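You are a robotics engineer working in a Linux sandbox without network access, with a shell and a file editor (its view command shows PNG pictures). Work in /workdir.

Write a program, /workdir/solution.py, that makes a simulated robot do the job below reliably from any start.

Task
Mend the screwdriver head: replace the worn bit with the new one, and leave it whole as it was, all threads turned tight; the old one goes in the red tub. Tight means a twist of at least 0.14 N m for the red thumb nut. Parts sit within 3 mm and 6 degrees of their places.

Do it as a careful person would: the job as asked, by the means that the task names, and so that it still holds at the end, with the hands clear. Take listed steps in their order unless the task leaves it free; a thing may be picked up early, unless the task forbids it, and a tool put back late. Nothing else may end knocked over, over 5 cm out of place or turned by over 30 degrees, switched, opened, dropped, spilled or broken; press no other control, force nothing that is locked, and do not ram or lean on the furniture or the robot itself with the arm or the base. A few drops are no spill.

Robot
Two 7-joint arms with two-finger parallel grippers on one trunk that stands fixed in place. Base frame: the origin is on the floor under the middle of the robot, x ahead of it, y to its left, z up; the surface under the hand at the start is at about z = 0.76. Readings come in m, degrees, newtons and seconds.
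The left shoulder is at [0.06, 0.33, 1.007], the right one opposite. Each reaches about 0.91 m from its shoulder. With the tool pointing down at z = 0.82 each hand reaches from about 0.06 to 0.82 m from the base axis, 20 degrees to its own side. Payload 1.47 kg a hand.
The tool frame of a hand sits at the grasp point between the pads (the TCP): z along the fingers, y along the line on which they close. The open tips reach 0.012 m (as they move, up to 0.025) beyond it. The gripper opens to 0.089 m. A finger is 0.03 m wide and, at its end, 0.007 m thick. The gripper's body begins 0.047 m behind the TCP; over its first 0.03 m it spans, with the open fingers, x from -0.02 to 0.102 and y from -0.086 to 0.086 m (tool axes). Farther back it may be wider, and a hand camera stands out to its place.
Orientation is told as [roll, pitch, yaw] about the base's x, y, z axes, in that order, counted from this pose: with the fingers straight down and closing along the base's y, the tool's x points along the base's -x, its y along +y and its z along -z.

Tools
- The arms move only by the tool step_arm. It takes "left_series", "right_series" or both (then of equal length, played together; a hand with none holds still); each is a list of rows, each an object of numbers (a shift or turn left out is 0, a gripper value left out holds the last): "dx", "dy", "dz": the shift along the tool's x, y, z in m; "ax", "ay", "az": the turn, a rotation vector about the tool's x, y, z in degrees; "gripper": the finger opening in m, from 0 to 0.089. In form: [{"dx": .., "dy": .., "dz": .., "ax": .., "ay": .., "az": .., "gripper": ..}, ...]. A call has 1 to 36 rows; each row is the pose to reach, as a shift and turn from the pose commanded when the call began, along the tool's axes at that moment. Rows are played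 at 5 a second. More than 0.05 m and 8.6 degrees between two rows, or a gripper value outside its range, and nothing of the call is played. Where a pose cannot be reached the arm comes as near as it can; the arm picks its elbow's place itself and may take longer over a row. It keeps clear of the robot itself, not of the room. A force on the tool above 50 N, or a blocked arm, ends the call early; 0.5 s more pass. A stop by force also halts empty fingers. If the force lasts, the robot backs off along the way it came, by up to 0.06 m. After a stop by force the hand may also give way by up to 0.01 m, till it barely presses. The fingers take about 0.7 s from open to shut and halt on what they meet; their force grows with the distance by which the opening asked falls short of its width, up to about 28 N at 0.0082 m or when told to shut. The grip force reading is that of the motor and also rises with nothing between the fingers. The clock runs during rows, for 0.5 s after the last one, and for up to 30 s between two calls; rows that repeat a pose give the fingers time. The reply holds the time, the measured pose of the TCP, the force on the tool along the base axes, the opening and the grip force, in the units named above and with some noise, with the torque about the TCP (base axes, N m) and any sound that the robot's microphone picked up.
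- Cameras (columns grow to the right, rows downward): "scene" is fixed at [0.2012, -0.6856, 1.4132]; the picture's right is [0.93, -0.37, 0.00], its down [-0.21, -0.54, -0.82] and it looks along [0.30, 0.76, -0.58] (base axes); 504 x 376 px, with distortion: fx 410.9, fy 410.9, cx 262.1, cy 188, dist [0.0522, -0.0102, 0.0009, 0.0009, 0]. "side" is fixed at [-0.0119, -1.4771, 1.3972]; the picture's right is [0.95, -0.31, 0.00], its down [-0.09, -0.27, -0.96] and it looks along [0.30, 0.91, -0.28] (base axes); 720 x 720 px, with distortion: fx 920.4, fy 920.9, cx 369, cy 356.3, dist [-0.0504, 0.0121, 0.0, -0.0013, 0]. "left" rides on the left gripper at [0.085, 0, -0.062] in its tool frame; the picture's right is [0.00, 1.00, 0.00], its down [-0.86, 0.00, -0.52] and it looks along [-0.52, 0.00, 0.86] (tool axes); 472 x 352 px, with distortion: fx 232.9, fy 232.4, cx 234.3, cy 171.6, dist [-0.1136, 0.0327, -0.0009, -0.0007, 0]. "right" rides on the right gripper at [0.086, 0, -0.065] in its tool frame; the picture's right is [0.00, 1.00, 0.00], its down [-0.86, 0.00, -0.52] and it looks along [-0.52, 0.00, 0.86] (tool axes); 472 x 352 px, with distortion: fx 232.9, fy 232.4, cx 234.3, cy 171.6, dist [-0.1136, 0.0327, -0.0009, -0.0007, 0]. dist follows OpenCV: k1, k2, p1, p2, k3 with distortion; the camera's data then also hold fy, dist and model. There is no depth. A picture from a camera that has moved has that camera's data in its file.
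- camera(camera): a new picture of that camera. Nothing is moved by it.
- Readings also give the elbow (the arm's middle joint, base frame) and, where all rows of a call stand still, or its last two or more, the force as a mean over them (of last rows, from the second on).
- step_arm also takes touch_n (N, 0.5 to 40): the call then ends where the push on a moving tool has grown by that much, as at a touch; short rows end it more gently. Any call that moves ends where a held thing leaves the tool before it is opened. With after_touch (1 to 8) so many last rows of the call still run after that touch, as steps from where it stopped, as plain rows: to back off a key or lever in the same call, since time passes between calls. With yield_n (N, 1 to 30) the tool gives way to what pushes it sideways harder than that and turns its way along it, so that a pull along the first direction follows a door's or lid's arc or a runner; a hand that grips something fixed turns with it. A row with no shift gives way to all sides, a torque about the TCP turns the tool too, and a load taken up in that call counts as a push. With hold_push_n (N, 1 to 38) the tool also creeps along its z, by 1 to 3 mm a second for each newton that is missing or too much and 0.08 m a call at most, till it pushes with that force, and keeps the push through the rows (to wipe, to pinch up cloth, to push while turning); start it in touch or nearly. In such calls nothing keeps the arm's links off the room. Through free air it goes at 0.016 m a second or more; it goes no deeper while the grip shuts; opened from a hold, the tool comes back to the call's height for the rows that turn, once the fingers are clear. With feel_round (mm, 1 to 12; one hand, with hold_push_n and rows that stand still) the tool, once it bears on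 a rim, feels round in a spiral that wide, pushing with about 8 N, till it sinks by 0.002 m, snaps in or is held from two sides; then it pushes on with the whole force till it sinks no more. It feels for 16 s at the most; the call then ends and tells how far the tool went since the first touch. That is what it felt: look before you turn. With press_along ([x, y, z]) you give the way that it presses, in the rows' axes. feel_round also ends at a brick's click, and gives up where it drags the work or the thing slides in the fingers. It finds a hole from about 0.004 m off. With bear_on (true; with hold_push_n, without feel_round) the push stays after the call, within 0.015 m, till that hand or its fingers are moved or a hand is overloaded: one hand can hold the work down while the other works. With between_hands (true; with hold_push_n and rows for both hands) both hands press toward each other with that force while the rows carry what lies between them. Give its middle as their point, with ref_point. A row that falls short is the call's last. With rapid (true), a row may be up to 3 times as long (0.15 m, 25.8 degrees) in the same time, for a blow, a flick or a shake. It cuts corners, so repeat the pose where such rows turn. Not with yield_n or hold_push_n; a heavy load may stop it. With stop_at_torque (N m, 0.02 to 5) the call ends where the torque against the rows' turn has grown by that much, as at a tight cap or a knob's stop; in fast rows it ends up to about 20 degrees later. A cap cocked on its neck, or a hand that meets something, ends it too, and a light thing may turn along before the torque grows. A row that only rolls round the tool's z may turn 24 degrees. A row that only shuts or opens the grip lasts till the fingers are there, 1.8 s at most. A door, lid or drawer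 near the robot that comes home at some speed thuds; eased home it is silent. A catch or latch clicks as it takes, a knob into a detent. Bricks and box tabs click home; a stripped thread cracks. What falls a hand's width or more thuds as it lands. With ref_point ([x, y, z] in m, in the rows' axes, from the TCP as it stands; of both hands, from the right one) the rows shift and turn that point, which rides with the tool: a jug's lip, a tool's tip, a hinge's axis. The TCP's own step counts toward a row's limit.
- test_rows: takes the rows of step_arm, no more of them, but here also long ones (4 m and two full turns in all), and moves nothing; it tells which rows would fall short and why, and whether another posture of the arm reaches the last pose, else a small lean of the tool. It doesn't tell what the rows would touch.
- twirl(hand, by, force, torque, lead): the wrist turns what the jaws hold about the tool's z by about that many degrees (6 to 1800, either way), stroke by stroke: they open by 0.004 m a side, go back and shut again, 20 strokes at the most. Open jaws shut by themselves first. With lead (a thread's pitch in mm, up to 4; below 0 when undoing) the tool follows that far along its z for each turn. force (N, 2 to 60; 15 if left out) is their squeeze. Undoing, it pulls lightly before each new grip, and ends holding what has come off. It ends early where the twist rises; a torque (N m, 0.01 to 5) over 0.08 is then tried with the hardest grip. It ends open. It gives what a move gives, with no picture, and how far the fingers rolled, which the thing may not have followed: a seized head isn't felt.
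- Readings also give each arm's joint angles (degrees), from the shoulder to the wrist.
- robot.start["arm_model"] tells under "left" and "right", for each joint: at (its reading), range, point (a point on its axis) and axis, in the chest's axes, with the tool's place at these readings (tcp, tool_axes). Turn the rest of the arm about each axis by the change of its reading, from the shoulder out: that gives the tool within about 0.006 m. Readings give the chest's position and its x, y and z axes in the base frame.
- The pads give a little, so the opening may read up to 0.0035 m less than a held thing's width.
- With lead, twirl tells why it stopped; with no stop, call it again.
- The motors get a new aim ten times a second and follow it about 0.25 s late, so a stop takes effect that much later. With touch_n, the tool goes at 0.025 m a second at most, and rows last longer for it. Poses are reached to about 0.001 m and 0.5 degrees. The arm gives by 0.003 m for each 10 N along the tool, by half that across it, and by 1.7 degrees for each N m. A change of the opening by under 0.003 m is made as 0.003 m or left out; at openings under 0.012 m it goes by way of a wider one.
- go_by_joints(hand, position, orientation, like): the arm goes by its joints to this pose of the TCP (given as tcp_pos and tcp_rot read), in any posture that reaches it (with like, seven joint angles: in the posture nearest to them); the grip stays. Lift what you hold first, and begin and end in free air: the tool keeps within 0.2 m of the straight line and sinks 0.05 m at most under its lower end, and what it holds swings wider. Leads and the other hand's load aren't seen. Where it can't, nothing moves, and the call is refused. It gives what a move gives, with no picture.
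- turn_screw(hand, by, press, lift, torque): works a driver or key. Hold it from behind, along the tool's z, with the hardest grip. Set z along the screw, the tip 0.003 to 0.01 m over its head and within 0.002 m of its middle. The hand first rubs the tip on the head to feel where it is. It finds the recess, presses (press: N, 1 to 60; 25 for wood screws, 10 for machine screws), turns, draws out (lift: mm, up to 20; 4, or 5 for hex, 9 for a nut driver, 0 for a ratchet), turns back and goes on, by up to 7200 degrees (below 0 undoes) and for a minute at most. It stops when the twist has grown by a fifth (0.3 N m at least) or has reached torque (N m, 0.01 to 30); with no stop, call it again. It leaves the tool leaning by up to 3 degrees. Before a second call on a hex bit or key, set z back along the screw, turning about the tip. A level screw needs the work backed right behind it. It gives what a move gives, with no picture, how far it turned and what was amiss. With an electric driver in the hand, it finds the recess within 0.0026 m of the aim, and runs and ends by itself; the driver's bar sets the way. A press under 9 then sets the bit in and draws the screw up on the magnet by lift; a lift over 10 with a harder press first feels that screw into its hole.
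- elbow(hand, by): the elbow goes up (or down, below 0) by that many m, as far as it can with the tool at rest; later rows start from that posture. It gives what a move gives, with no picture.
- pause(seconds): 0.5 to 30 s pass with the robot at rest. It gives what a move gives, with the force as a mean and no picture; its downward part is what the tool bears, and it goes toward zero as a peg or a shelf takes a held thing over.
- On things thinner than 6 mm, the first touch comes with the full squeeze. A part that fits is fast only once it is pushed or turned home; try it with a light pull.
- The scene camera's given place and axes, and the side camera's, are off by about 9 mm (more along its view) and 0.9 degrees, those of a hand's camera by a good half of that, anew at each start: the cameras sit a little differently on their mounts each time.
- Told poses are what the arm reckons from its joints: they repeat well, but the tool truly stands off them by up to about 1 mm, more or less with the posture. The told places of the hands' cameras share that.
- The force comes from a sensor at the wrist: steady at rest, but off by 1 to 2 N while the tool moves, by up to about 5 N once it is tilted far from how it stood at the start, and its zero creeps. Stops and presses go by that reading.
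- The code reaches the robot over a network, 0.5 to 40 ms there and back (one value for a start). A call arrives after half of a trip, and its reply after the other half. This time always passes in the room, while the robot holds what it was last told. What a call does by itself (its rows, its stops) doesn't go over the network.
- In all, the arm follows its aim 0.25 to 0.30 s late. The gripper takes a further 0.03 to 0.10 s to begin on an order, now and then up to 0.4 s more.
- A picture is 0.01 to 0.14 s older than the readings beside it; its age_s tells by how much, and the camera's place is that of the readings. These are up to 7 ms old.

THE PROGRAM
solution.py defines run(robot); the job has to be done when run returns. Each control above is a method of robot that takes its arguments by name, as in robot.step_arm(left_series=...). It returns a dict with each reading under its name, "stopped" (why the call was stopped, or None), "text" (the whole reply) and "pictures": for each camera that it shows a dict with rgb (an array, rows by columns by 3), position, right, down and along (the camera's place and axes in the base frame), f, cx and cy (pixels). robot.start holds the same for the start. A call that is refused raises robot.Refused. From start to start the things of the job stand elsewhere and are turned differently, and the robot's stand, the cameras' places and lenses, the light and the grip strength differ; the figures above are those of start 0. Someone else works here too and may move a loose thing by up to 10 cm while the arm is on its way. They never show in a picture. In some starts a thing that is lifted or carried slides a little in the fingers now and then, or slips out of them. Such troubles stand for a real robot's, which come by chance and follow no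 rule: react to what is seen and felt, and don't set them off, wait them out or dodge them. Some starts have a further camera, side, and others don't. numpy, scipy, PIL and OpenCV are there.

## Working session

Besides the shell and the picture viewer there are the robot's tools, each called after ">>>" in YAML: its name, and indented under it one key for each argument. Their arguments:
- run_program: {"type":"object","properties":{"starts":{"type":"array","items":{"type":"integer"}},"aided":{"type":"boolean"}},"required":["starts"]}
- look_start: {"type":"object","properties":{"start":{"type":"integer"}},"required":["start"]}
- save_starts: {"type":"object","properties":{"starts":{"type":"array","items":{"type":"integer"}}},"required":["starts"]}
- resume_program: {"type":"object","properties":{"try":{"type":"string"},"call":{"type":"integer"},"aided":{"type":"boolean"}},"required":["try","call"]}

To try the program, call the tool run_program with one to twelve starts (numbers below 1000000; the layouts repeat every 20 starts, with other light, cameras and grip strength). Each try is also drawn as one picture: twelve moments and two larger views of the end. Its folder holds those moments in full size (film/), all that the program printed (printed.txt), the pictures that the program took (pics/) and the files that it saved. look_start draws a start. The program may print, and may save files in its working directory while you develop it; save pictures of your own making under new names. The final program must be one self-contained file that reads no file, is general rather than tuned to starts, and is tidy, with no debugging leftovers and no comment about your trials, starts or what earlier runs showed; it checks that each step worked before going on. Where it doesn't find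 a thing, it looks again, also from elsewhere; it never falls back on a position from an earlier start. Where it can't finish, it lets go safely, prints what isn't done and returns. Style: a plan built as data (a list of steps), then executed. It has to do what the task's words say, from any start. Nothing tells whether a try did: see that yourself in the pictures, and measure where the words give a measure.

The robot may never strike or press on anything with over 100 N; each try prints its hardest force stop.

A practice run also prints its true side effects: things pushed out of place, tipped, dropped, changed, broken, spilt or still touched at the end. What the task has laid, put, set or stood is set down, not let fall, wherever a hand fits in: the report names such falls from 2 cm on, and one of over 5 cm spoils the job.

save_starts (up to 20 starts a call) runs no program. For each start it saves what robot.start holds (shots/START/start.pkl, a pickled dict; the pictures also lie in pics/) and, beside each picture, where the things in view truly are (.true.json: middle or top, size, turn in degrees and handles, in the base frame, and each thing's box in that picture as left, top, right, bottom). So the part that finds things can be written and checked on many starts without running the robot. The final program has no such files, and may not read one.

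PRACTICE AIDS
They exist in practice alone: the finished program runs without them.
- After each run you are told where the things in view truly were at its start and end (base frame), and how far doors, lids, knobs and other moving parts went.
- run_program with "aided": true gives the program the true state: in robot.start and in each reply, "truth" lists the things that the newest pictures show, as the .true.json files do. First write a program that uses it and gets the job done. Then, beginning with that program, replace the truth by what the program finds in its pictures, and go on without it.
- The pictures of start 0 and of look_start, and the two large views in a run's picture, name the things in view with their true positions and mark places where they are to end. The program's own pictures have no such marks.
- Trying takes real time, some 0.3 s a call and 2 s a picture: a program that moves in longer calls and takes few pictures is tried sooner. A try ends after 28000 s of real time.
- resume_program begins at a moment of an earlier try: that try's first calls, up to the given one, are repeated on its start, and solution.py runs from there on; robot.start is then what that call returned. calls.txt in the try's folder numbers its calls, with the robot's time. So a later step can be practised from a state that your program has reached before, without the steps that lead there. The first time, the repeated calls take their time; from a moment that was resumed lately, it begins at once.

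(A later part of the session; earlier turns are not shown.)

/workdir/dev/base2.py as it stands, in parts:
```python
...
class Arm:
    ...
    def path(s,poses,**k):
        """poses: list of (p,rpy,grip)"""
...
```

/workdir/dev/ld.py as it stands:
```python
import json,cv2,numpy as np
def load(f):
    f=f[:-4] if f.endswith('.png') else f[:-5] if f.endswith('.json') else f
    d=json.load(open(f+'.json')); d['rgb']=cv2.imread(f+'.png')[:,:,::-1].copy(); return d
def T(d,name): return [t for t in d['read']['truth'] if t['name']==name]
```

View /workdir/m.png

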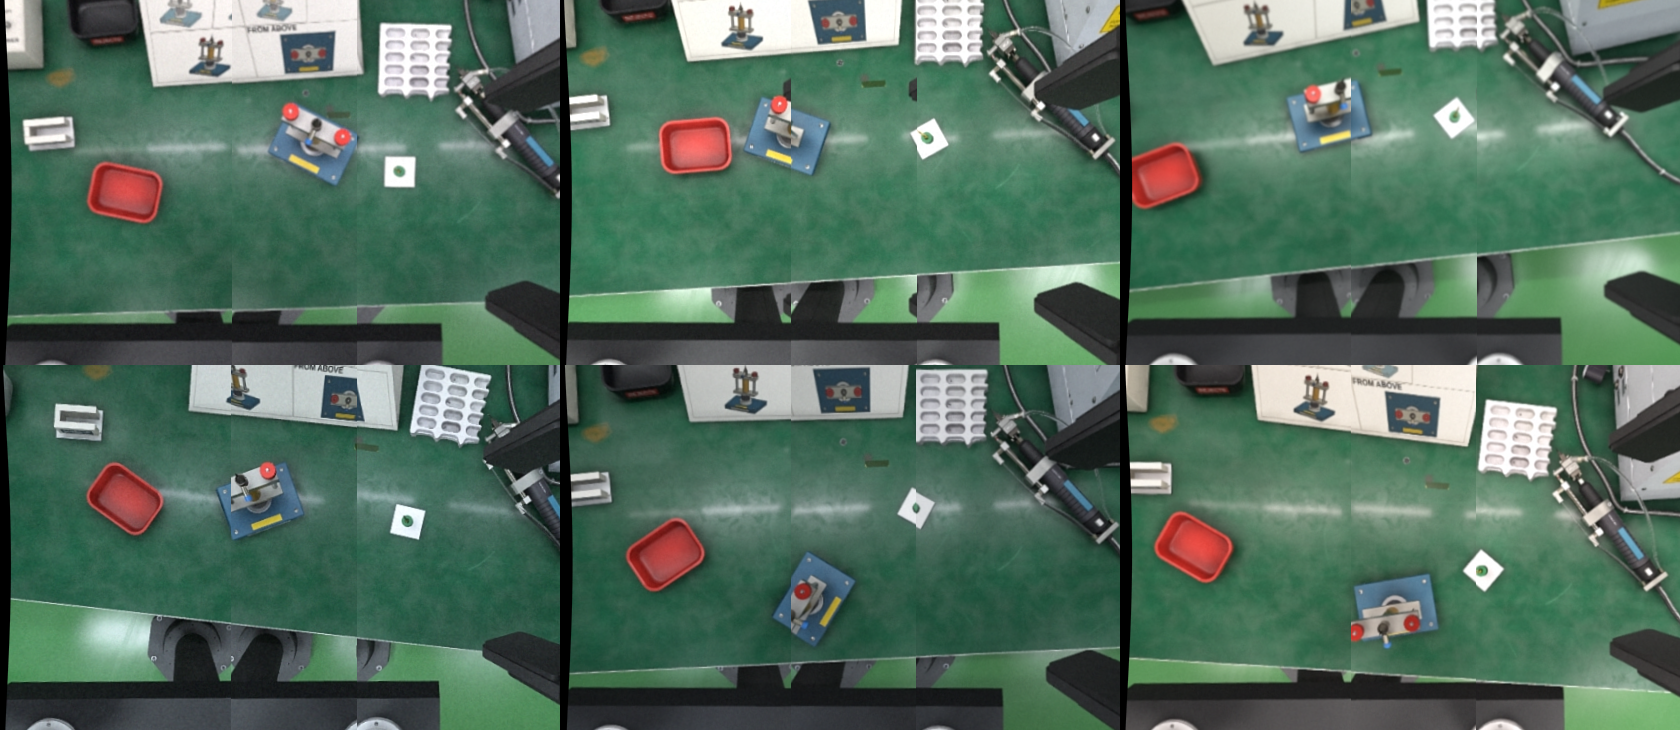

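View /workdir/m2.png

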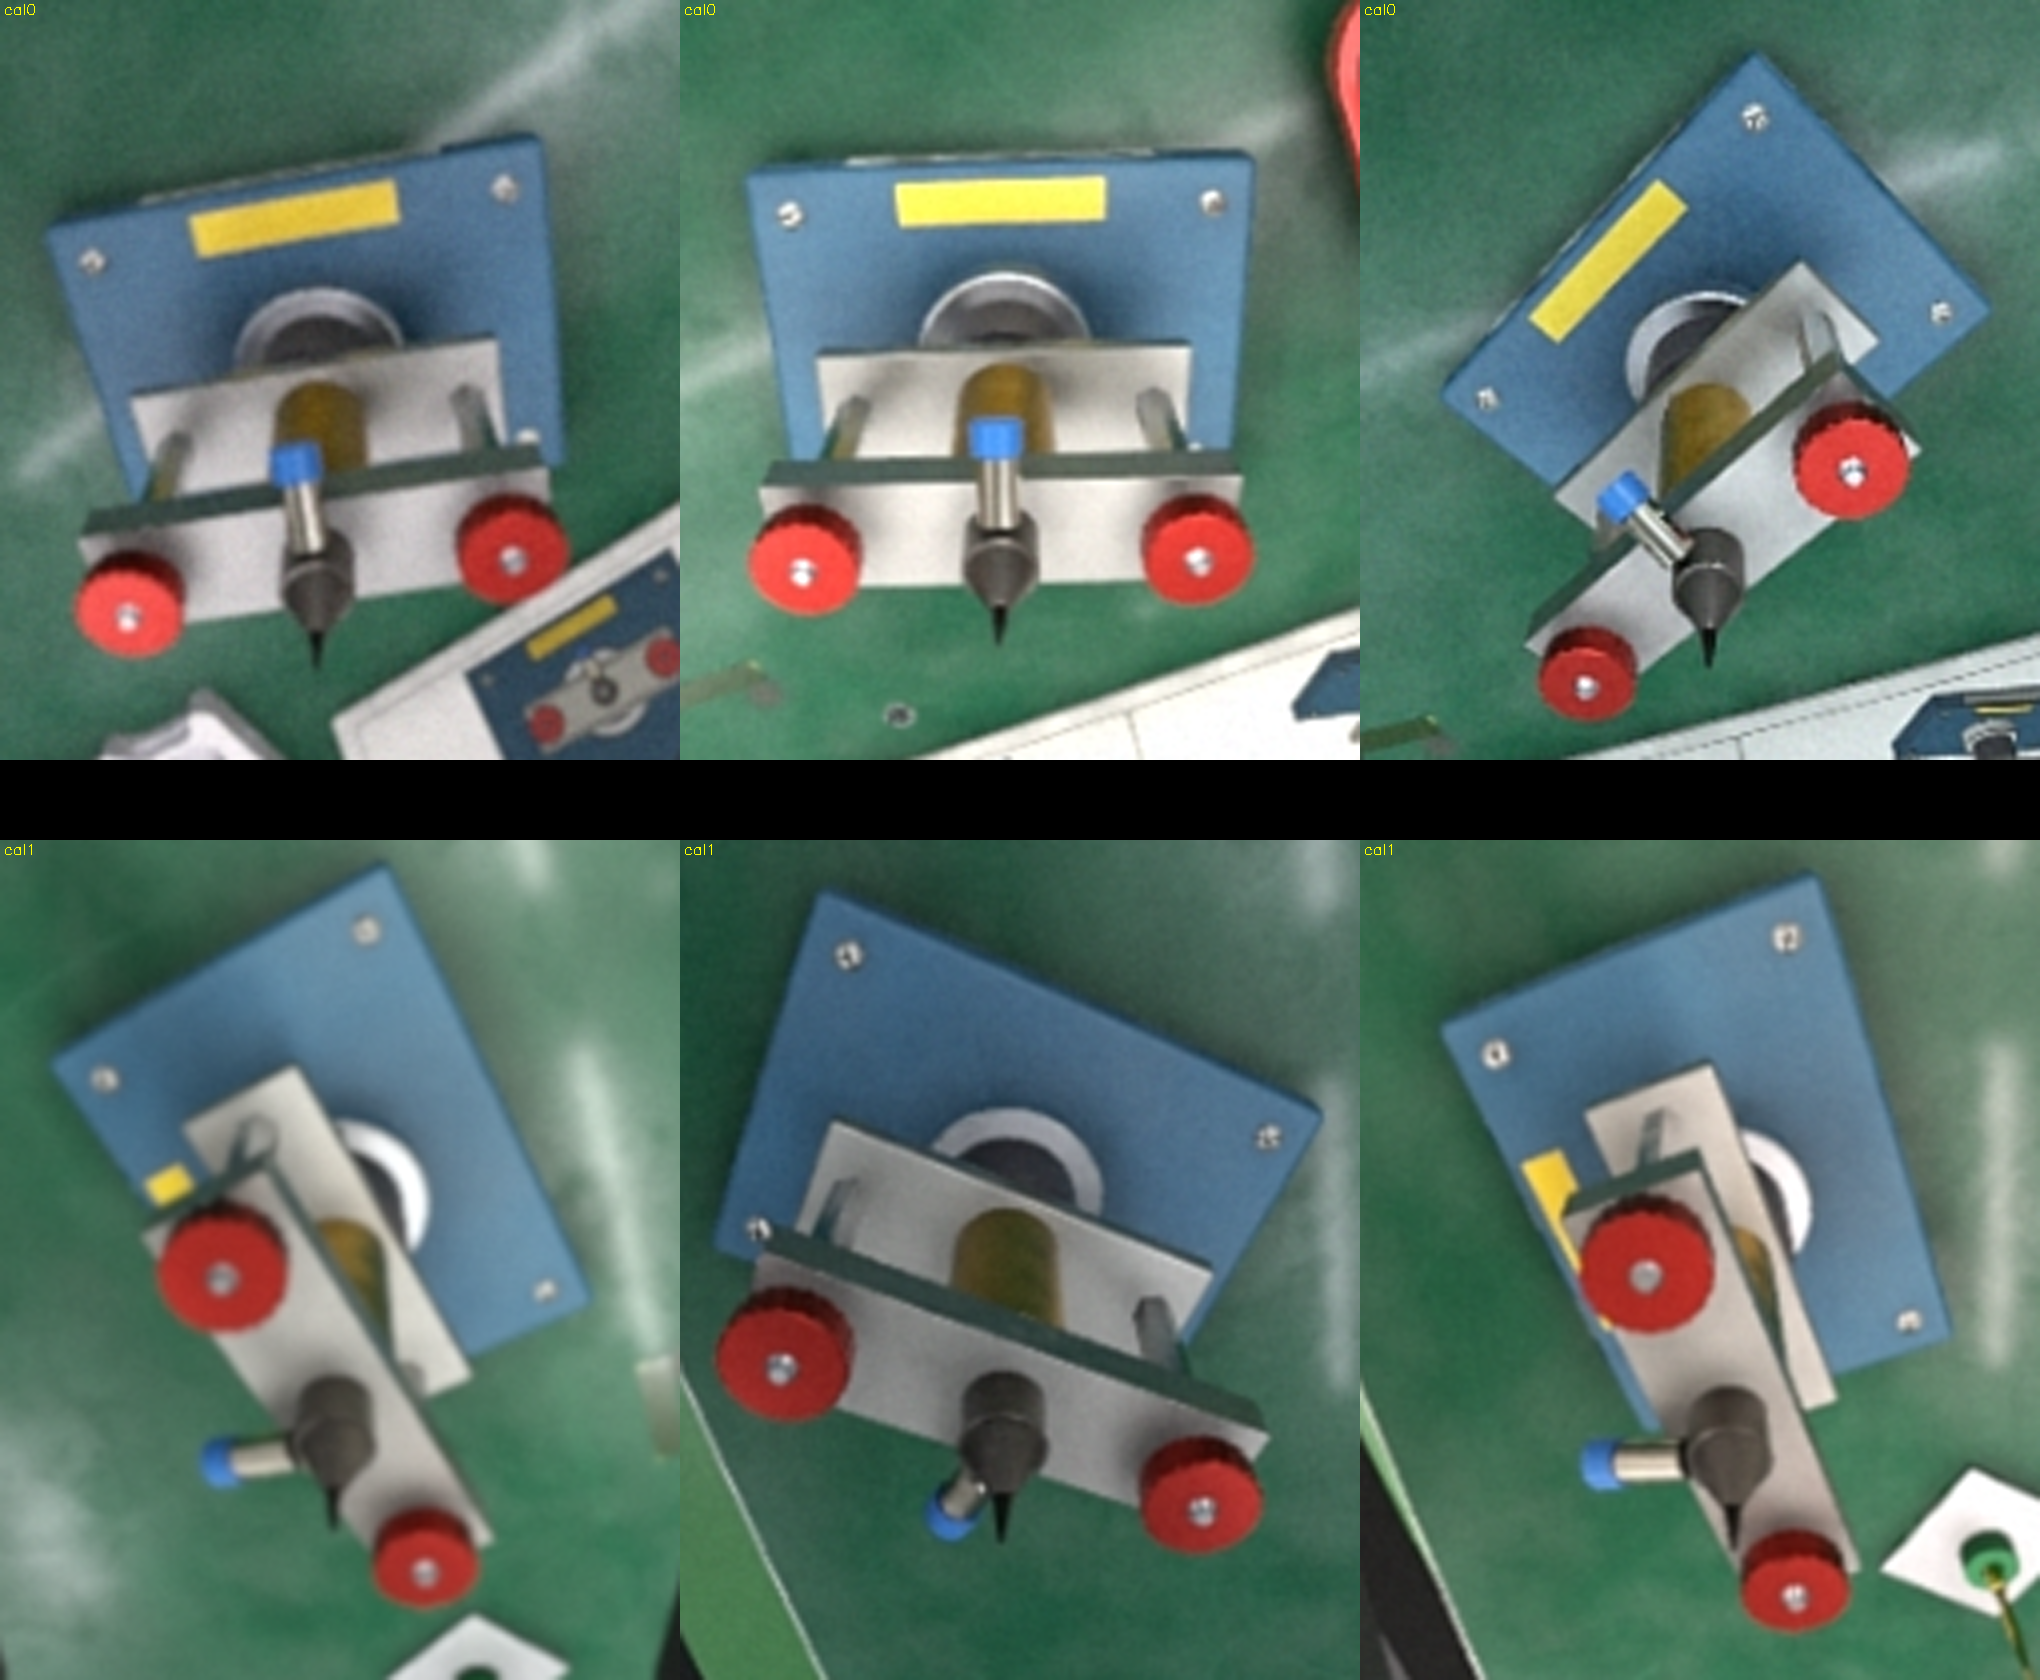

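```bash
mkdir -p /workdir/src; cd /workdir; cat > src/a_head.py <<'E'
"""Mend the screwdriver head: take it apart, swap the worn bit for the new one, build it up again.

The right arm does the work and finds everything with its own camera.
Lengths are in metres, angles in degrees, forces in newtons, all in the base frame.
"""
import itertools
from dataclasses import dataclass

import cv2
import numpy as np
from scipy import ndimage
from scipy.optimize import least_squares
from scipy.spatial.transform import Rotation

UP = np.array([0.0, 0.0, 1.0])
BENCH = 0.76


class Trouble(Exception):
    """A step did not give what it should."""


def wrap(angle):
    return (angle + 180.0) % 360.0 - 180.0


def heading(angle):
    return np.array([np.cos(np.radians(angle)), np.sin(np.radians(angle)), 0.0])


def bearing(vector):
    return float(np.degrees(np.arctan2(vector[1], vector[0])))


def at(point, z):
    return np.array([point[0], point[1], z], float)


def apart(a, b):
    return float(np.hypot(a[0] - b[0], a[1] - b[1]))


def tool_axes(yaw, pitch=0.0, roll=0.0):
    return Rotation.from_euler("xyz", [roll, pitch, yaw], degrees=True).as_matrix() @ np.diag([-1.0, 1.0, -1.0])

E
cat > src/b_pic.py <<'E'

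# ---------------------------------------------------------------- pictures

MAT_COLOUR = np.array([52.0, 105.0, 79.0])


class Picture:
    """A hand camera picture, balanced on the mat's colour, with its geometry."""

    def __init__(self, data, mount):
        self.data = data
        self.matrix = np.array([[data["f"], 0, data["cx"]], [0, data.get("fy", data["f"]), data["cy"]], [0, 0, 1.0]])
        self.dist = np.array(data.get("dist", np.zeros(5)), float)
        self.remount(mount)
        rgb = cv2.GaussianBlur(np.asarray(data["rgb"], np.float32), (0, 0), 0.6)
        r, g, b = np.moveaxis(rgb, -1, 0)
        mat = (g > 1.5 * r) & (g > 1.12 * b) & (b > 1.15 * r) & (g > 40)
        if mat.sum() > 2000:
            gain = MAT_COLOUR / np.median(rgb[mat], axis=0)
            rgb = rgb * (gain[1] * np.sqrt(gain / gain[1])).astype(np.float32)
        self.rgb = rgb
        self.r, self.g, self.b = np.moveaxis(rgb + 4.0, -1, 0)
        self.shape = self.r.shape

    def remount(self, mount):
        """Correct the told camera place by a shift and a turn in the camera's own axes."""
        told = np.array([self.data["right"], self.data["down"], self.data["along"]], float).T
        self.place = np.array(self.data["position"], float) + told @ mount[:3]
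        self.axes = told @ Rotation.from_rotvec(mount[3:]).as_matrix()

    def project(self, points):
        local = (np.asarray(points, float) - self.place) @ self.axes
        depth = np.maximum(local[..., 2], 1e-3)
        x, y = local[..., 0] / depth, local[..., 1] / depth
        k1, k2, p1, p2, k3 = self.dist
        r2 = np.minimum(x * x + y * y, 3.0)
        gain = 1 + r2 * (k1 + r2 * (k2 + r2 * k3))
        u = x * gain + 2 * p1 * x * y + p2 * (r2 + 2 * x * x)
        v = y * gain + 2 * p2 * x * y + p1 * (r2 + 2 * y * y)
        return np.stack([u, v], -1) * self.matrix.diagonal()[:2] + self.matrix[:2, 2]

    def on_level(self, pixels, z):
        """Where the rays through these pixels meet the height z."""
        pixels = np.asarray(pixels, float)
        flat = cv2.undistortPointsIter(pixels.reshape(-1, 1, 2), self.matrix, self.dist, None, None,
                                       (cv2.TERM_CRITERIA_COUNT, 20, 0))[:, 0]
        rays = np.c_[flat, np.ones(len(flat))] @ self.axes.T
        reach = (z - self.place[2]) / np.minimum(rays[:, 2], -0.05)
        return (self.place + rays * reach[:, None]).reshape(pixels.shape[:-1] + (3,))

    def scale(self, point):
        """Pixels for each metre at this point."""
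        return self.matrix[0, 0] / max((point - self.place) @ self.axes[:, 2], 1e-3)

    def sample(self, layer, points, outside=0.0):
        pixels = self.project(points)
        return ndimage.map_coordinates(np.asarray(layer, np.float32), [pixels[..., 1], pixels[..., 0]],
                                       order=1, cval=outside)

    @property
    def red(self):
        return (self.r > 1.45 * self.g) & (self.r > 1.4 * self.b) & (self.g < 1.45 * self.b) & (self.r > 45)

    @property
    def blue(self):
        return (self.b > 1.1 * self.g) & (self.b > 1.3 * self.r)

    @property
    def yellow(self):
        return (self.r > 1.6 * self.b) & (self.g > 1.5 * self.b) & (self.g > 130)

    @property
    def white(self):
        return (self.rgb.min(-1) > 150) & (self.r > 0.87 * self.g)

    @property
    def green(self):
        return (self.g > 1.25 * self.r) & (self.g > 1.08 * self.b) & (self.g > 45)

    @property
    def mat(self):
        r, g, b = (cv2.GaussianBlur(c, (0, 0), 1.5) for c in (self.r, self.g, self.b))
        return self.green & (b - r > 0.33 * (g - r))


def blobs(mask, least=6):
    """The pixels (column, row) of each patch of a mask."""
    count, labels, stats, _ = cv2.connectedComponentsWithStats(mask.astype(np.uint8))
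    return [np.argwhere(labels == i)[:, ::-1].astype(float) for i in range(1, count) if stats[i, 4] >= least]


def disc(radius):
    span = np.arange(-int(radius), int(radius) + 1)
    return np.hypot(span[:, None], span[None, :]) <= radius


def rectangle(points):
    """Middle, length, width and yaw of the smallest rectangle round level points."""
    middle, sides, angle = cv2.minAreaRect((points[:, :2] * 1000).astype(np.float32))
    return np.array(middle) / 1000, max(sides) / 1000, min(sides) / 1000, angle + (0 if sides[0] >= sides[1] else 90)

E
cat > src/c_stand.py <<'E'

# ---------------------------------------------------------------- the service stand

STUD_OUT, STUD_TOP, BASE_TOP = 0.04, 0.8985, 0.776
SCREWS = [(x * 0.064, y * 0.044, 0.7775) for x in (-1, 1) for y in (-1, 1)]
MARK = (0.0, -0.043, BASE_TOP)


@dataclass
class Stand:
    """Its x runs through the two studs; the yellow mark lies toward its -y."""
    middle: np.ndarray
    yaw: float

    def point(self, x, y, z):
        x, y, z = (np.asarray(v, float)[..., None] for v in np.broadcast_arrays(x, y, z))
        return at(self.middle, 0) + x * heading(self.yaw) + y * heading(self.yaw + 90) + z * UP


def find_stand(pictures):
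    """Two red nuts, the studs' distance apart, over a blue base."""
    best, best_score = None, 0.3
    x, y = np.meshgrid(np.linspace(-0.07, 0.07, 15), np.linspace(-0.05, 0.05, 11))
    for picture in pictures:
        nuts = []
        for blob in blobs(picture.red, 40):
            middle, length, width, _ = rectangle(picture.on_level(blob, 0.892))
            if 0.015 < width and length < 0.036:
                nuts.append(middle)
        for a, b in itertools.combinations(nuts, 2):
            if abs(apart(a, b) - 2 * STUD_OUT) < 0.008:
                stand = Stand((a + b) / 2, bearing(a - b))
                score = picture.sample(picture.blue, stand.point(x, y, BASE_TOP)).mean()
                if score > best_score:
                    best, best_score = stand, score
    return best


def pale_dot(picture, ground, contrast, point, radius, search):
    """The middle pixel of a small pale dot that a coloured ground surrounds, near where a point shows."""
    guess, scale = picture.project(point), picture.scale(point)
    found = []
    for blob in blobs(ndimage.binary_fill_holes(ground) & ~ground, 2):
        off = np.linalg.norm(blob.mean(0) - guess)
        if off < search * scale and 0.25 < len(blob) / (np.pi * (radius * scale) ** 2) < 2.5:
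            found.append((off, *blob.mean(0)))
    if not found:
        return None
    middle = np.array(min(found)[1:])
    rows, columns = np.indices(picture.shape)
    for _ in range(2):
        reach = np.hypot(columns - middle[0], rows - middle[1]) - radius * scale
        inner, ring = reach < 1.5, (reach >= 1.5) & (reach < 3)
        level = np.median(contrast[ring])
        weight = np.clip((level - contrast[inner]) / level - 0.15, 0, 0.55)
        middle = np.array([columns[inner], rows[inner]]) @ weight / max(weight.sum(), 1e-6)
    return middle


def calibrate(pictures, stand):
    """Fit the stand's place and the camera's seat on the hand to views from all round."""
    along = np.linspace(-0.02, 0.02, 5)
    yellow = [sum(p.sample(ndimage.binary_dilation(p.yellow, disc(5)), stand.point(along, side * MARK[1], MARK[2])).sum()
                  for p in pictures) for side in (1, -1)]
    yaw = stand.yaw + (180 if yellow[1] > yellow[0] else 0)
    state = np.r_[stand.middle, np.radians(yaw), np.zeros(6)]

    def unpack(values):
        for picture in pictures:
            picture.remount(values[3:])
        return Stand(values[:2], float(np.degrees(values[2])))

    def misses(values, sightings):
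        guess = unpack(values)
        return np.array([picture.project(guess.point(*spot)) - pixel for picture, spot, pixel in sightings])

    def cost(values, sightings):
        return np.r_[misses(values, sightings).ravel(), values[3:6] / 0.02, values[6:] / 0.04]

    for search in (0.02, 0.004):
        guess, sightings = unpack(state), []
        for picture in pictures:
            redness = (picture.r - picture.g) / (picture.r + picture.g)
            blueness = (picture.b - picture.r) / (picture.b + picture.r)
            marks = [((x, 0, STUD_TOP), picture.red, redness, 0.0025) for x in (-STUD_OUT, STUD_OUT)]
            marks += [(spot, picture.blue, blueness, 0.004) for spot in SCREWS]
            for spot, ground, contrast, radius in marks:
                pixel = pale_dot(picture, ground, contrast, guess.point(*spot), radius, search)
                if pixel is not None:
                    sightings.append((picture, spot, pixel))
        if len(sightings) < 10:
            raise Trouble("too little of the stand can be made out")
        state = least_squares(cost, state, args=(sightings,), loss="soft_l1", f_scale=0.5, x_scale=0.01).x
    if np.median(np.linalg.norm(misses(state, sightings), axis=1)) > 1.2:
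        raise Trouble("the views of the stand do not agree")
    calibrate.debug = (sightings, misses(state, sightings))  #DBG
    return unpack(state), state[3:]

E
cat > dev/lib.py <<'E'
import sys,glob; sys.path.insert(0,'/workdir/dev')
from ld import *
_src=''.join(open(f).read() for f in sorted(glob.glob('/workdir/src/[a-y]_*.py')))
open('/workdir/dev/_all.py','w').write(_src)
from _all import *
np.set_printoptions(precision=2,suppress=True,linewidth=200)
E
cat > dev/t2.py <<'E'
from lib import *
import time
allS=[]
for s in (1,6,12,17,18,19):
    D=[load(f'runs/011_start{s}/survey{i}') for i in range(3)]
    t0=time.time()
    st=find_stand([Picture(d,np.zeros(6)) for d in D])
    C=[load(f'runs/011_start{s}/cal{i}') for i in range(4)]
    t=T(C[0],'service stand')[0]
    P=[Picture(d,np.zeros(6)) for d in C]
    st2,m=calibrate(P,st)
    sg,ms=calibrate.debug
    print(s,'coarse',(st.middle-t['centre'][:2])*1000,wrap(st.yaw-t['yaw']).round(1),'fine',(st2.middle-t['centre'][:2])*1000,round(wrap(st2.yaw-t['yaw']),1),'mount',m[:3]*1000,np.degrees(m[3:]),len(sg),'rms',np.sqrt((ms**2).mean()).round(2),np.abs(ms).max().round(2),round(time.time()-t0,1))
    allS.append((P,sg,st2,m))
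# free structure
def cost(v):
    out=[]
    for i,(P,sg,st,m) in enumerate(allS):
        w=v[4+9*i:13+9*i]; g=Stand(w[:2],np.degrees(w[2]))
        for p in P: p.remount(w[3:])
        for p,sp,px in sg:
            sp=(np.sign(sp[0])*v[0],0,sp[2]) if sp[1]==0 else (np.sign(sp[0])*v[1],np.sign(sp[1])*v[2],v[3])
            out.append(p.project(g.point(*sp))-px)
    return np.ravel(out)
v=np.r_[0.04,0.064,0.044,0.7775,np.concatenate([np.r_[st.middle,np.radians(st.yaw),m] for P,sg,st,m in allS])]
r=least_squares(cost,v,x_scale=0.01); print(r.x[:4]*1000,np.sqrt((r.fun**2).mean()))
for i in range(6): print(r.x[4+9*i:13+9*i]*1000)
E
python3 dev/t2.py
```

```text
Traceback (most recent call last):
  File "/workdir/dev/t2.py", line 11, in <module>
    st2,m=calibrate(P,st)
          ~~~~~~~~~^^^^^^
  File "/workdir/dev/_all.py", line 241, in calibrate
    raise Trouble("the views of the stand do not agree")
_all.Trouble: the views of the stand do not agree
```

```bash
cd /workdir; sed -i 's/axis=1)) > 1.2:/axis=1)) > 12:/' src/c_stand.py; python3 dev/t2.py
```

```text
Traceback (most recent call last):
  File "/workdir/dev/t2.py", line 13, in <module>
    print(s,'coarse',(st.middle-t['centre'][:2])*1000,wrap(st.yaw-t['yaw']).round(1),'fine',(st2.middle-t['centre'][:2])*1000,round(wrap(st2.yaw-t['yaw']),1),'mount',m[:3]*1000,np.degrees(m[3:]),len(sg),'rms',np.sqrt((ms**2).mean()).round(2),np.abs(ms).max().round(2),round(time.time()-t0,1))
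                                                      ^^^^^^^^^^^^^^^^^^^^^^^^^^^
AttributeError: 'float' object has no attribute 'round'
```

```bash
cd /workdir; sed -i "s/wrap(st.yaw-t\['yaw'\]).round(1)/round(wrap(st.yaw-t['yaw']),1)/" dev/t2.py; python3 dev/t2.py
```

```text
1 coarse [-5.64 -0.54] 179.3 fine [-0.13 -0.27] -0.4 mount [ 3.35  0.36 -5.33] [0.08 0.3  0.11] 20 rms 0.93 1.77 0.7
6 coarse [-2.08  6.14] -179.9 fine [0.01 0.66] 0.3 mount [ 2.83  6.28 -3.12] [ 0.37  0.2  -0.04] 20 rms 0.92 1.84 0.7
12 coarse [-2.04 -2.44] -179.6 fine [ 0.17 -0.23] -0.6 mount [  2.7   -1.59 -11.61] [-0.3  -0.37  0.64] 20 rms 0.94 2.18 0.7
17 coarse [0.66 4.41] 179.6 fine [0.49 0.33] -0.5 mount [  0.42  -2.   -12.35] [-0.66 -0.56  0.33] 19 rms 0.87 1.79 0.7
18 coarse [-5.35  0.94] -179.3 fine [ 0.43 -0.01] 0.7 mount [4.48 2.95 3.31] [ 0.8  -0.38 -0.05] 19 rms 1.02 2.54 0.7
19 coarse [ 4.25 -4.33] 179.4 fine [-0.18  0.03] -0.9 mount [-4.28 -1.28 -5.06] [ 0.47 -0.06  1.01] 19 rms 0.97 2.26 0.7
[ 39.72  61.54  41.75 778.2 ] 0.14362359553180248
[ 567.87 -207.25 4262.25    2.03    0.08    0.55   -1.21   11.13   -6.68]
[ 579.02  -37.47 4410.18    0.64    5.96    2.79    4.35   14.41  -21.12]
[ 615.11    0.74 4941.14    4.21   -1.85   -6.54   -8.16  -14.75   16.15]
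[ 573.46 -102.56 5078.21   -2.36   -1.71   -5.5   -11.05    3.41  -16.61]
[ 390.45  -83.99 5748.19    1.51    2.18    7.29    8.11    8.68  -11.37]
[ 363.87 -128.96 4869.61   -4.72   -2.2    -0.81    1.04    0.14    4.91]
```

```bash
cd /workdir; sed -i 's/(x \* 0.064, y \* 0.044, 0.7775)/(x * 0.062, y * 0.042, 0.7775)/; s/axis=1)) > 12:/axis=1)) > 1.2:/' src/c_stand.py; python3 dev/t2.py; sed -i 's/sp=(np.sign(sp\[0\])\*v\[0\],0,sp\[2\]) if sp\[1\]==0 else .*/sp=(sp[0],0,v[0]) if sp[1]==0 else (sp[0],sp[1],v[3])/; s/v=np.r_\[0.04,/v=np.r_[0.8985,/; s/return np.ravel(out)/return np.r_[np.ravel(out),np.concatenate([np.r_[v[7+9*i:10+9*i]\/0.02,v[10+9*i:13+9*i]\/0.04] for i in range(6)])]/' dev/t2.py; python3 dev/t2.py | tail -7
```

```text
1 coarse [-5.64 -0.54] 179.3 fine [-0.12 -0.25] -0.1 mount [ 2.62 -0.13 -0.71] [-0.09  0.48 -0.13] 20 rms 0.16 0.31 0.8
6 coarse [-2.08  6.14] -179.9 fine [0.03 0.53] 1.0 mount [1.91 5.76 1.55] [ 0.21  0.46 -0.59] 20 rms 0.19 0.43 0.8
12 coarse [-2.04 -2.44] -179.6 fine [ 0.12 -0.26] -0.1 mount [ 2.73 -2.11 -7.85] [-0.49 -0.46  0.27] 20 rms 0.14 0.33 0.7
17 coarse [0.66 4.41] 179.6 fine [0.46 0.43] 0.5 mount [-1.47 -1.92 -6.83] [-0.65 -0.04 -0.54] 19 rms 0.17 0.36 0.8
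18 coarse [-5.35  0.94] -179.3 fine [0.45 0.01] 1.0 mount [2.12 1.96 6.04] [ 0.43  0.33 -0.37] 19 rms 0.1 0.24 0.8
19 coarse [ 4.25 -4.33] 179.4 fine [-0.12  0.04] 0.1 mount [-4.98 -2.42 -2.07] [0.04 0.07 0.17] 19 rms 0.12 0.32 0.7
[ 39.72  61.54  41.75 778.2 ] 0.1435404910444245
[ 567.88 -207.25 4262.31    2.02    0.08    0.55   -1.2    11.17   -6.74]
[ 579.02  -37.47 4410.07    0.65    5.96    2.79    4.35   14.36  -21.03]
[ 615.11    0.74 4941.19    4.21   -1.86   -6.53   -8.19  -14.74   16.11]
[ 573.46 -102.56 5078.2    -2.36   -1.71   -5.5   -11.06    3.4   -16.59]
[ 390.45  -83.99 5748.17    1.51    2.18    7.29    8.11    8.68  -11.35]
[ 363.87 -128.96 4869.6    -4.72   -2.2    -0.81    1.04    0.13    4.92]
[   897.24  60729.44 -44736.25    776.1 ] 0.15320127316027612
[ 567.87 -207.25 4256.88    2.63   -0.71    0.39   -1.28    8.36   -2.09]
[ 579.03  -37.46 4397.96    1.89    5.19    2.64    4.17    8.23  -10.63]
[ 615.12    0.74 4954.58    2.74   -2.69   -6.73   -8.1    -7.99    4.74]
[ 573.46 -102.57 5069.98   -1.46   -2.5    -5.71  -10.88   -0.77   -9.52]
[ 390.45  -83.98 5742.34    2.13    1.37    7.15    7.91    5.7    -6.33]
[ 363.87 -128.96 4871.84   -4.97   -3.02   -0.98    0.99    1.12    3.05]
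```

```bash
cd /workdir; cat > src/d_bench.py <<'E'

# ---------------------------------------------------------------- the bench

CELL = 0.003
GRID = np.stack(np.meshgrid(np.arange(0.15, 0.84, CELL), np.arange(-0.70, 0.48, CELL), [BENCH], indexing="ij"), -1)[:, :, 0]
TUB_RIM, TUB_FLOOR, PLATE_TOP = 0.794, 0.764, 0.766


def find_tub(pictures):
    """Middle and yaw of the red tub's rim."""
    found = []
    for picture in pictures:
        for blob in blobs(picture.red, 1200):
            middle, length, width, yaw = rectangle(picture.on_level(blob, TUB_RIM - 0.002))
            misfit = abs(length - 0.125) + abs(width - 0.092)
            if misfit < 0.025:
                found.append((misfit + 0.02 * apart(middle, picture.place), middle, yaw))
    return min(found, key=lambda f: f[0])[1:] if found else None


def find_plate(pictures):
    """Middle of the new bit's stand: a white square with a green bush on it."""
    found = []
    for picture in pictures:
        lightness = picture.rgb.min(-1)
        for level in (150, 190, 230):
            white = ndimage.binary_opening(picture.white & (lightness > level), disc(1))
            for blob in blobs(white, 300):
                points = picture.on_level(blob, PLATE_TOP)
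                middle, length, width, _ = rectangle(points)
                if 0.053 < width and length < 0.068:
                    turns = np.array([heading(a) for a in range(0, 360, 30)])
                    bush = picture.sample(picture.green, at(middle, 0.777) + 0.007 * turns).mean()
                    rim = picture.sample(white, at(middle, PLATE_TOP) + 0.025 * turns).mean()
                    if bush > 0.4 and rim > 0.7:
                        found.append((abs(length - 0.06) + abs(width - 0.06), middle))
    return min(found, key=lambda f: f[0])[1] if found else None


def map_mat(pictures):
    """The cells of GRID where the bench is bare."""
    seen = np.max([p.sample(p.mat, GRID) for p in pictures], axis=0) > 0.5
    seen = ndimage.binary_closing(ndimage.binary_opening(seen, disc(2)), disc(3))
    labels, _ = ndimage.label(seen)
    return labels == 1 + np.bincount(labels[seen] - 1).argmax()

E
cat > dev/t3.py <<'E'
from lib import *
import time
ims=[]
for s in (1,6,12,17,18,19):
    D=[load(f'runs/011_start{s}/survey{i}') for i in range(3)]
    st=find_stand([Picture(d,np.zeros(6)) for d in D])
    C=[load(f'runs/011_start{s}/cal{i}') for i in range(4)]
    st,m=calibrate([Picture(d,np.zeros(6)) for d in C],st)
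    P=[Picture(d,m) for d in D]; t0=time.time()
    tub=find_tub(P); pl=find_plate(P); pl2=find_plate([Picture(load(f'runs/011_start{s}/bit0'),m)])
    tt=[t for d in D for t in T(d,'red tub')][0]; tb=[t for d in D for t in T(d,'green bit stand')][0]
    print(s,(tub[0]-tt['centre'][:2])*1000,wrap(2*(tub[1]-tt['yaw']))/2,(pl-tb['centre'][:2])*1000,(pl2-tb['centre'][:2])*1000,time.time()-t0)
    M=map_mat(P); ims.append((M[::-1,::-1]*255).astype('uint8'))
cv2.imwrite('m.png',np.vstack([np.hstack(ims[:3]),np.hstack(ims[3:])]))
E
python3 dev/t3.py
```

```text
1 [ 0.06 -1.25] -0.4203948974609375 [-0.35 -1.31] [-0.15  0.48] 0.23174834251403809
6 [0.26 1.32] 0.10050487518310547 [3.38 0.26] [0.68 1.12] 0.19430160522460938Traceback (most recent call last):
  File "/workdir/dev/t3.py", line 11, in <module>
    tt=[t for d in D for t in T(d,'red tub')][0]; tb=[t for d in D for t in T(d,'green bit stand')][0]
       ~~~~~~~~~~~~~~~~~~~~~~~~~~~~~~~~~~~~~~^^^
IndexError: list index out of range
```

View /workdir/m.png

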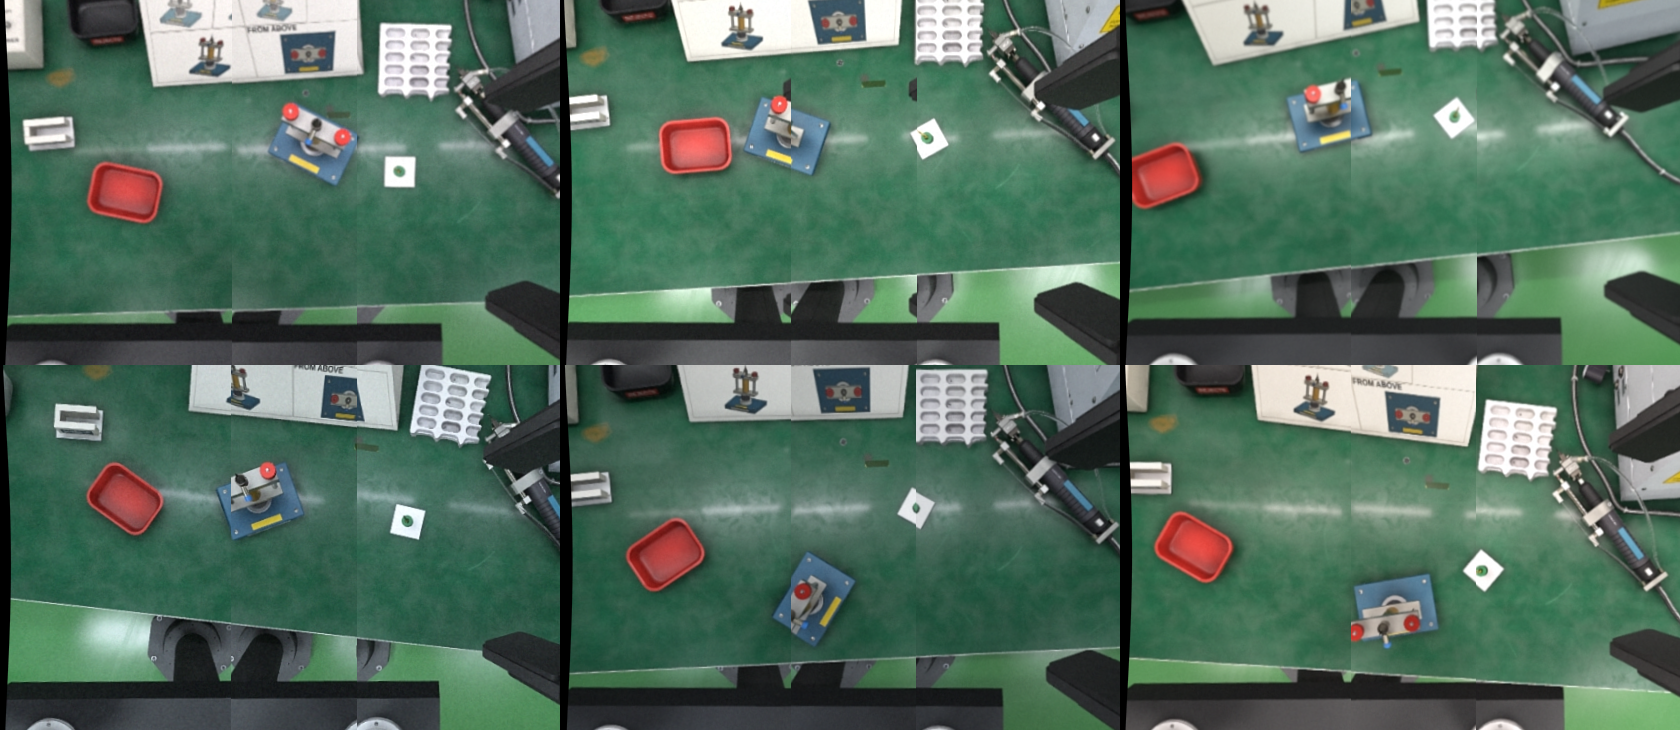

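```bash
cd /workdir; sed -i "s/tt=\[t for d in D for t in T(d,'red tub')\]\[0\]/tt=([t for d in D+C for t in T(d,'red tub')]+[dict(centre=[0,0],yaw=0)])[0]/" dev/t3.py; python3 dev/t3.py
```

```text
1 [ 0.06 -1.25] -0.4203948974609375 [-0.35 -1.31] [-0.15  0.48] 0.24668145179748535
6 [0.26 1.32] 0.10050487518310547 [3.38 0.26] [0.68 1.12] 0.19939017295837402
12 [ 1.16 -1.55] -0.3913593292236328 [ 1.05 -1.74] [0.54 0.51] 0.19816088676452637
17 [1.45 0.5 ] 0.7580909729003906 [1.37 1.36] [0.45 0.54] 0.21036314964294434
18 [ 0.86 -1.38] 0.023860931396484375 [ 2.48 -1.71] [ 0.31 -0.21] 0.22541093826293945
19 [ 0.61 -0.28] 0.5509834289550781 [ 1.9  -0.93] [0.63 0.15] 0.20756888389587402
```

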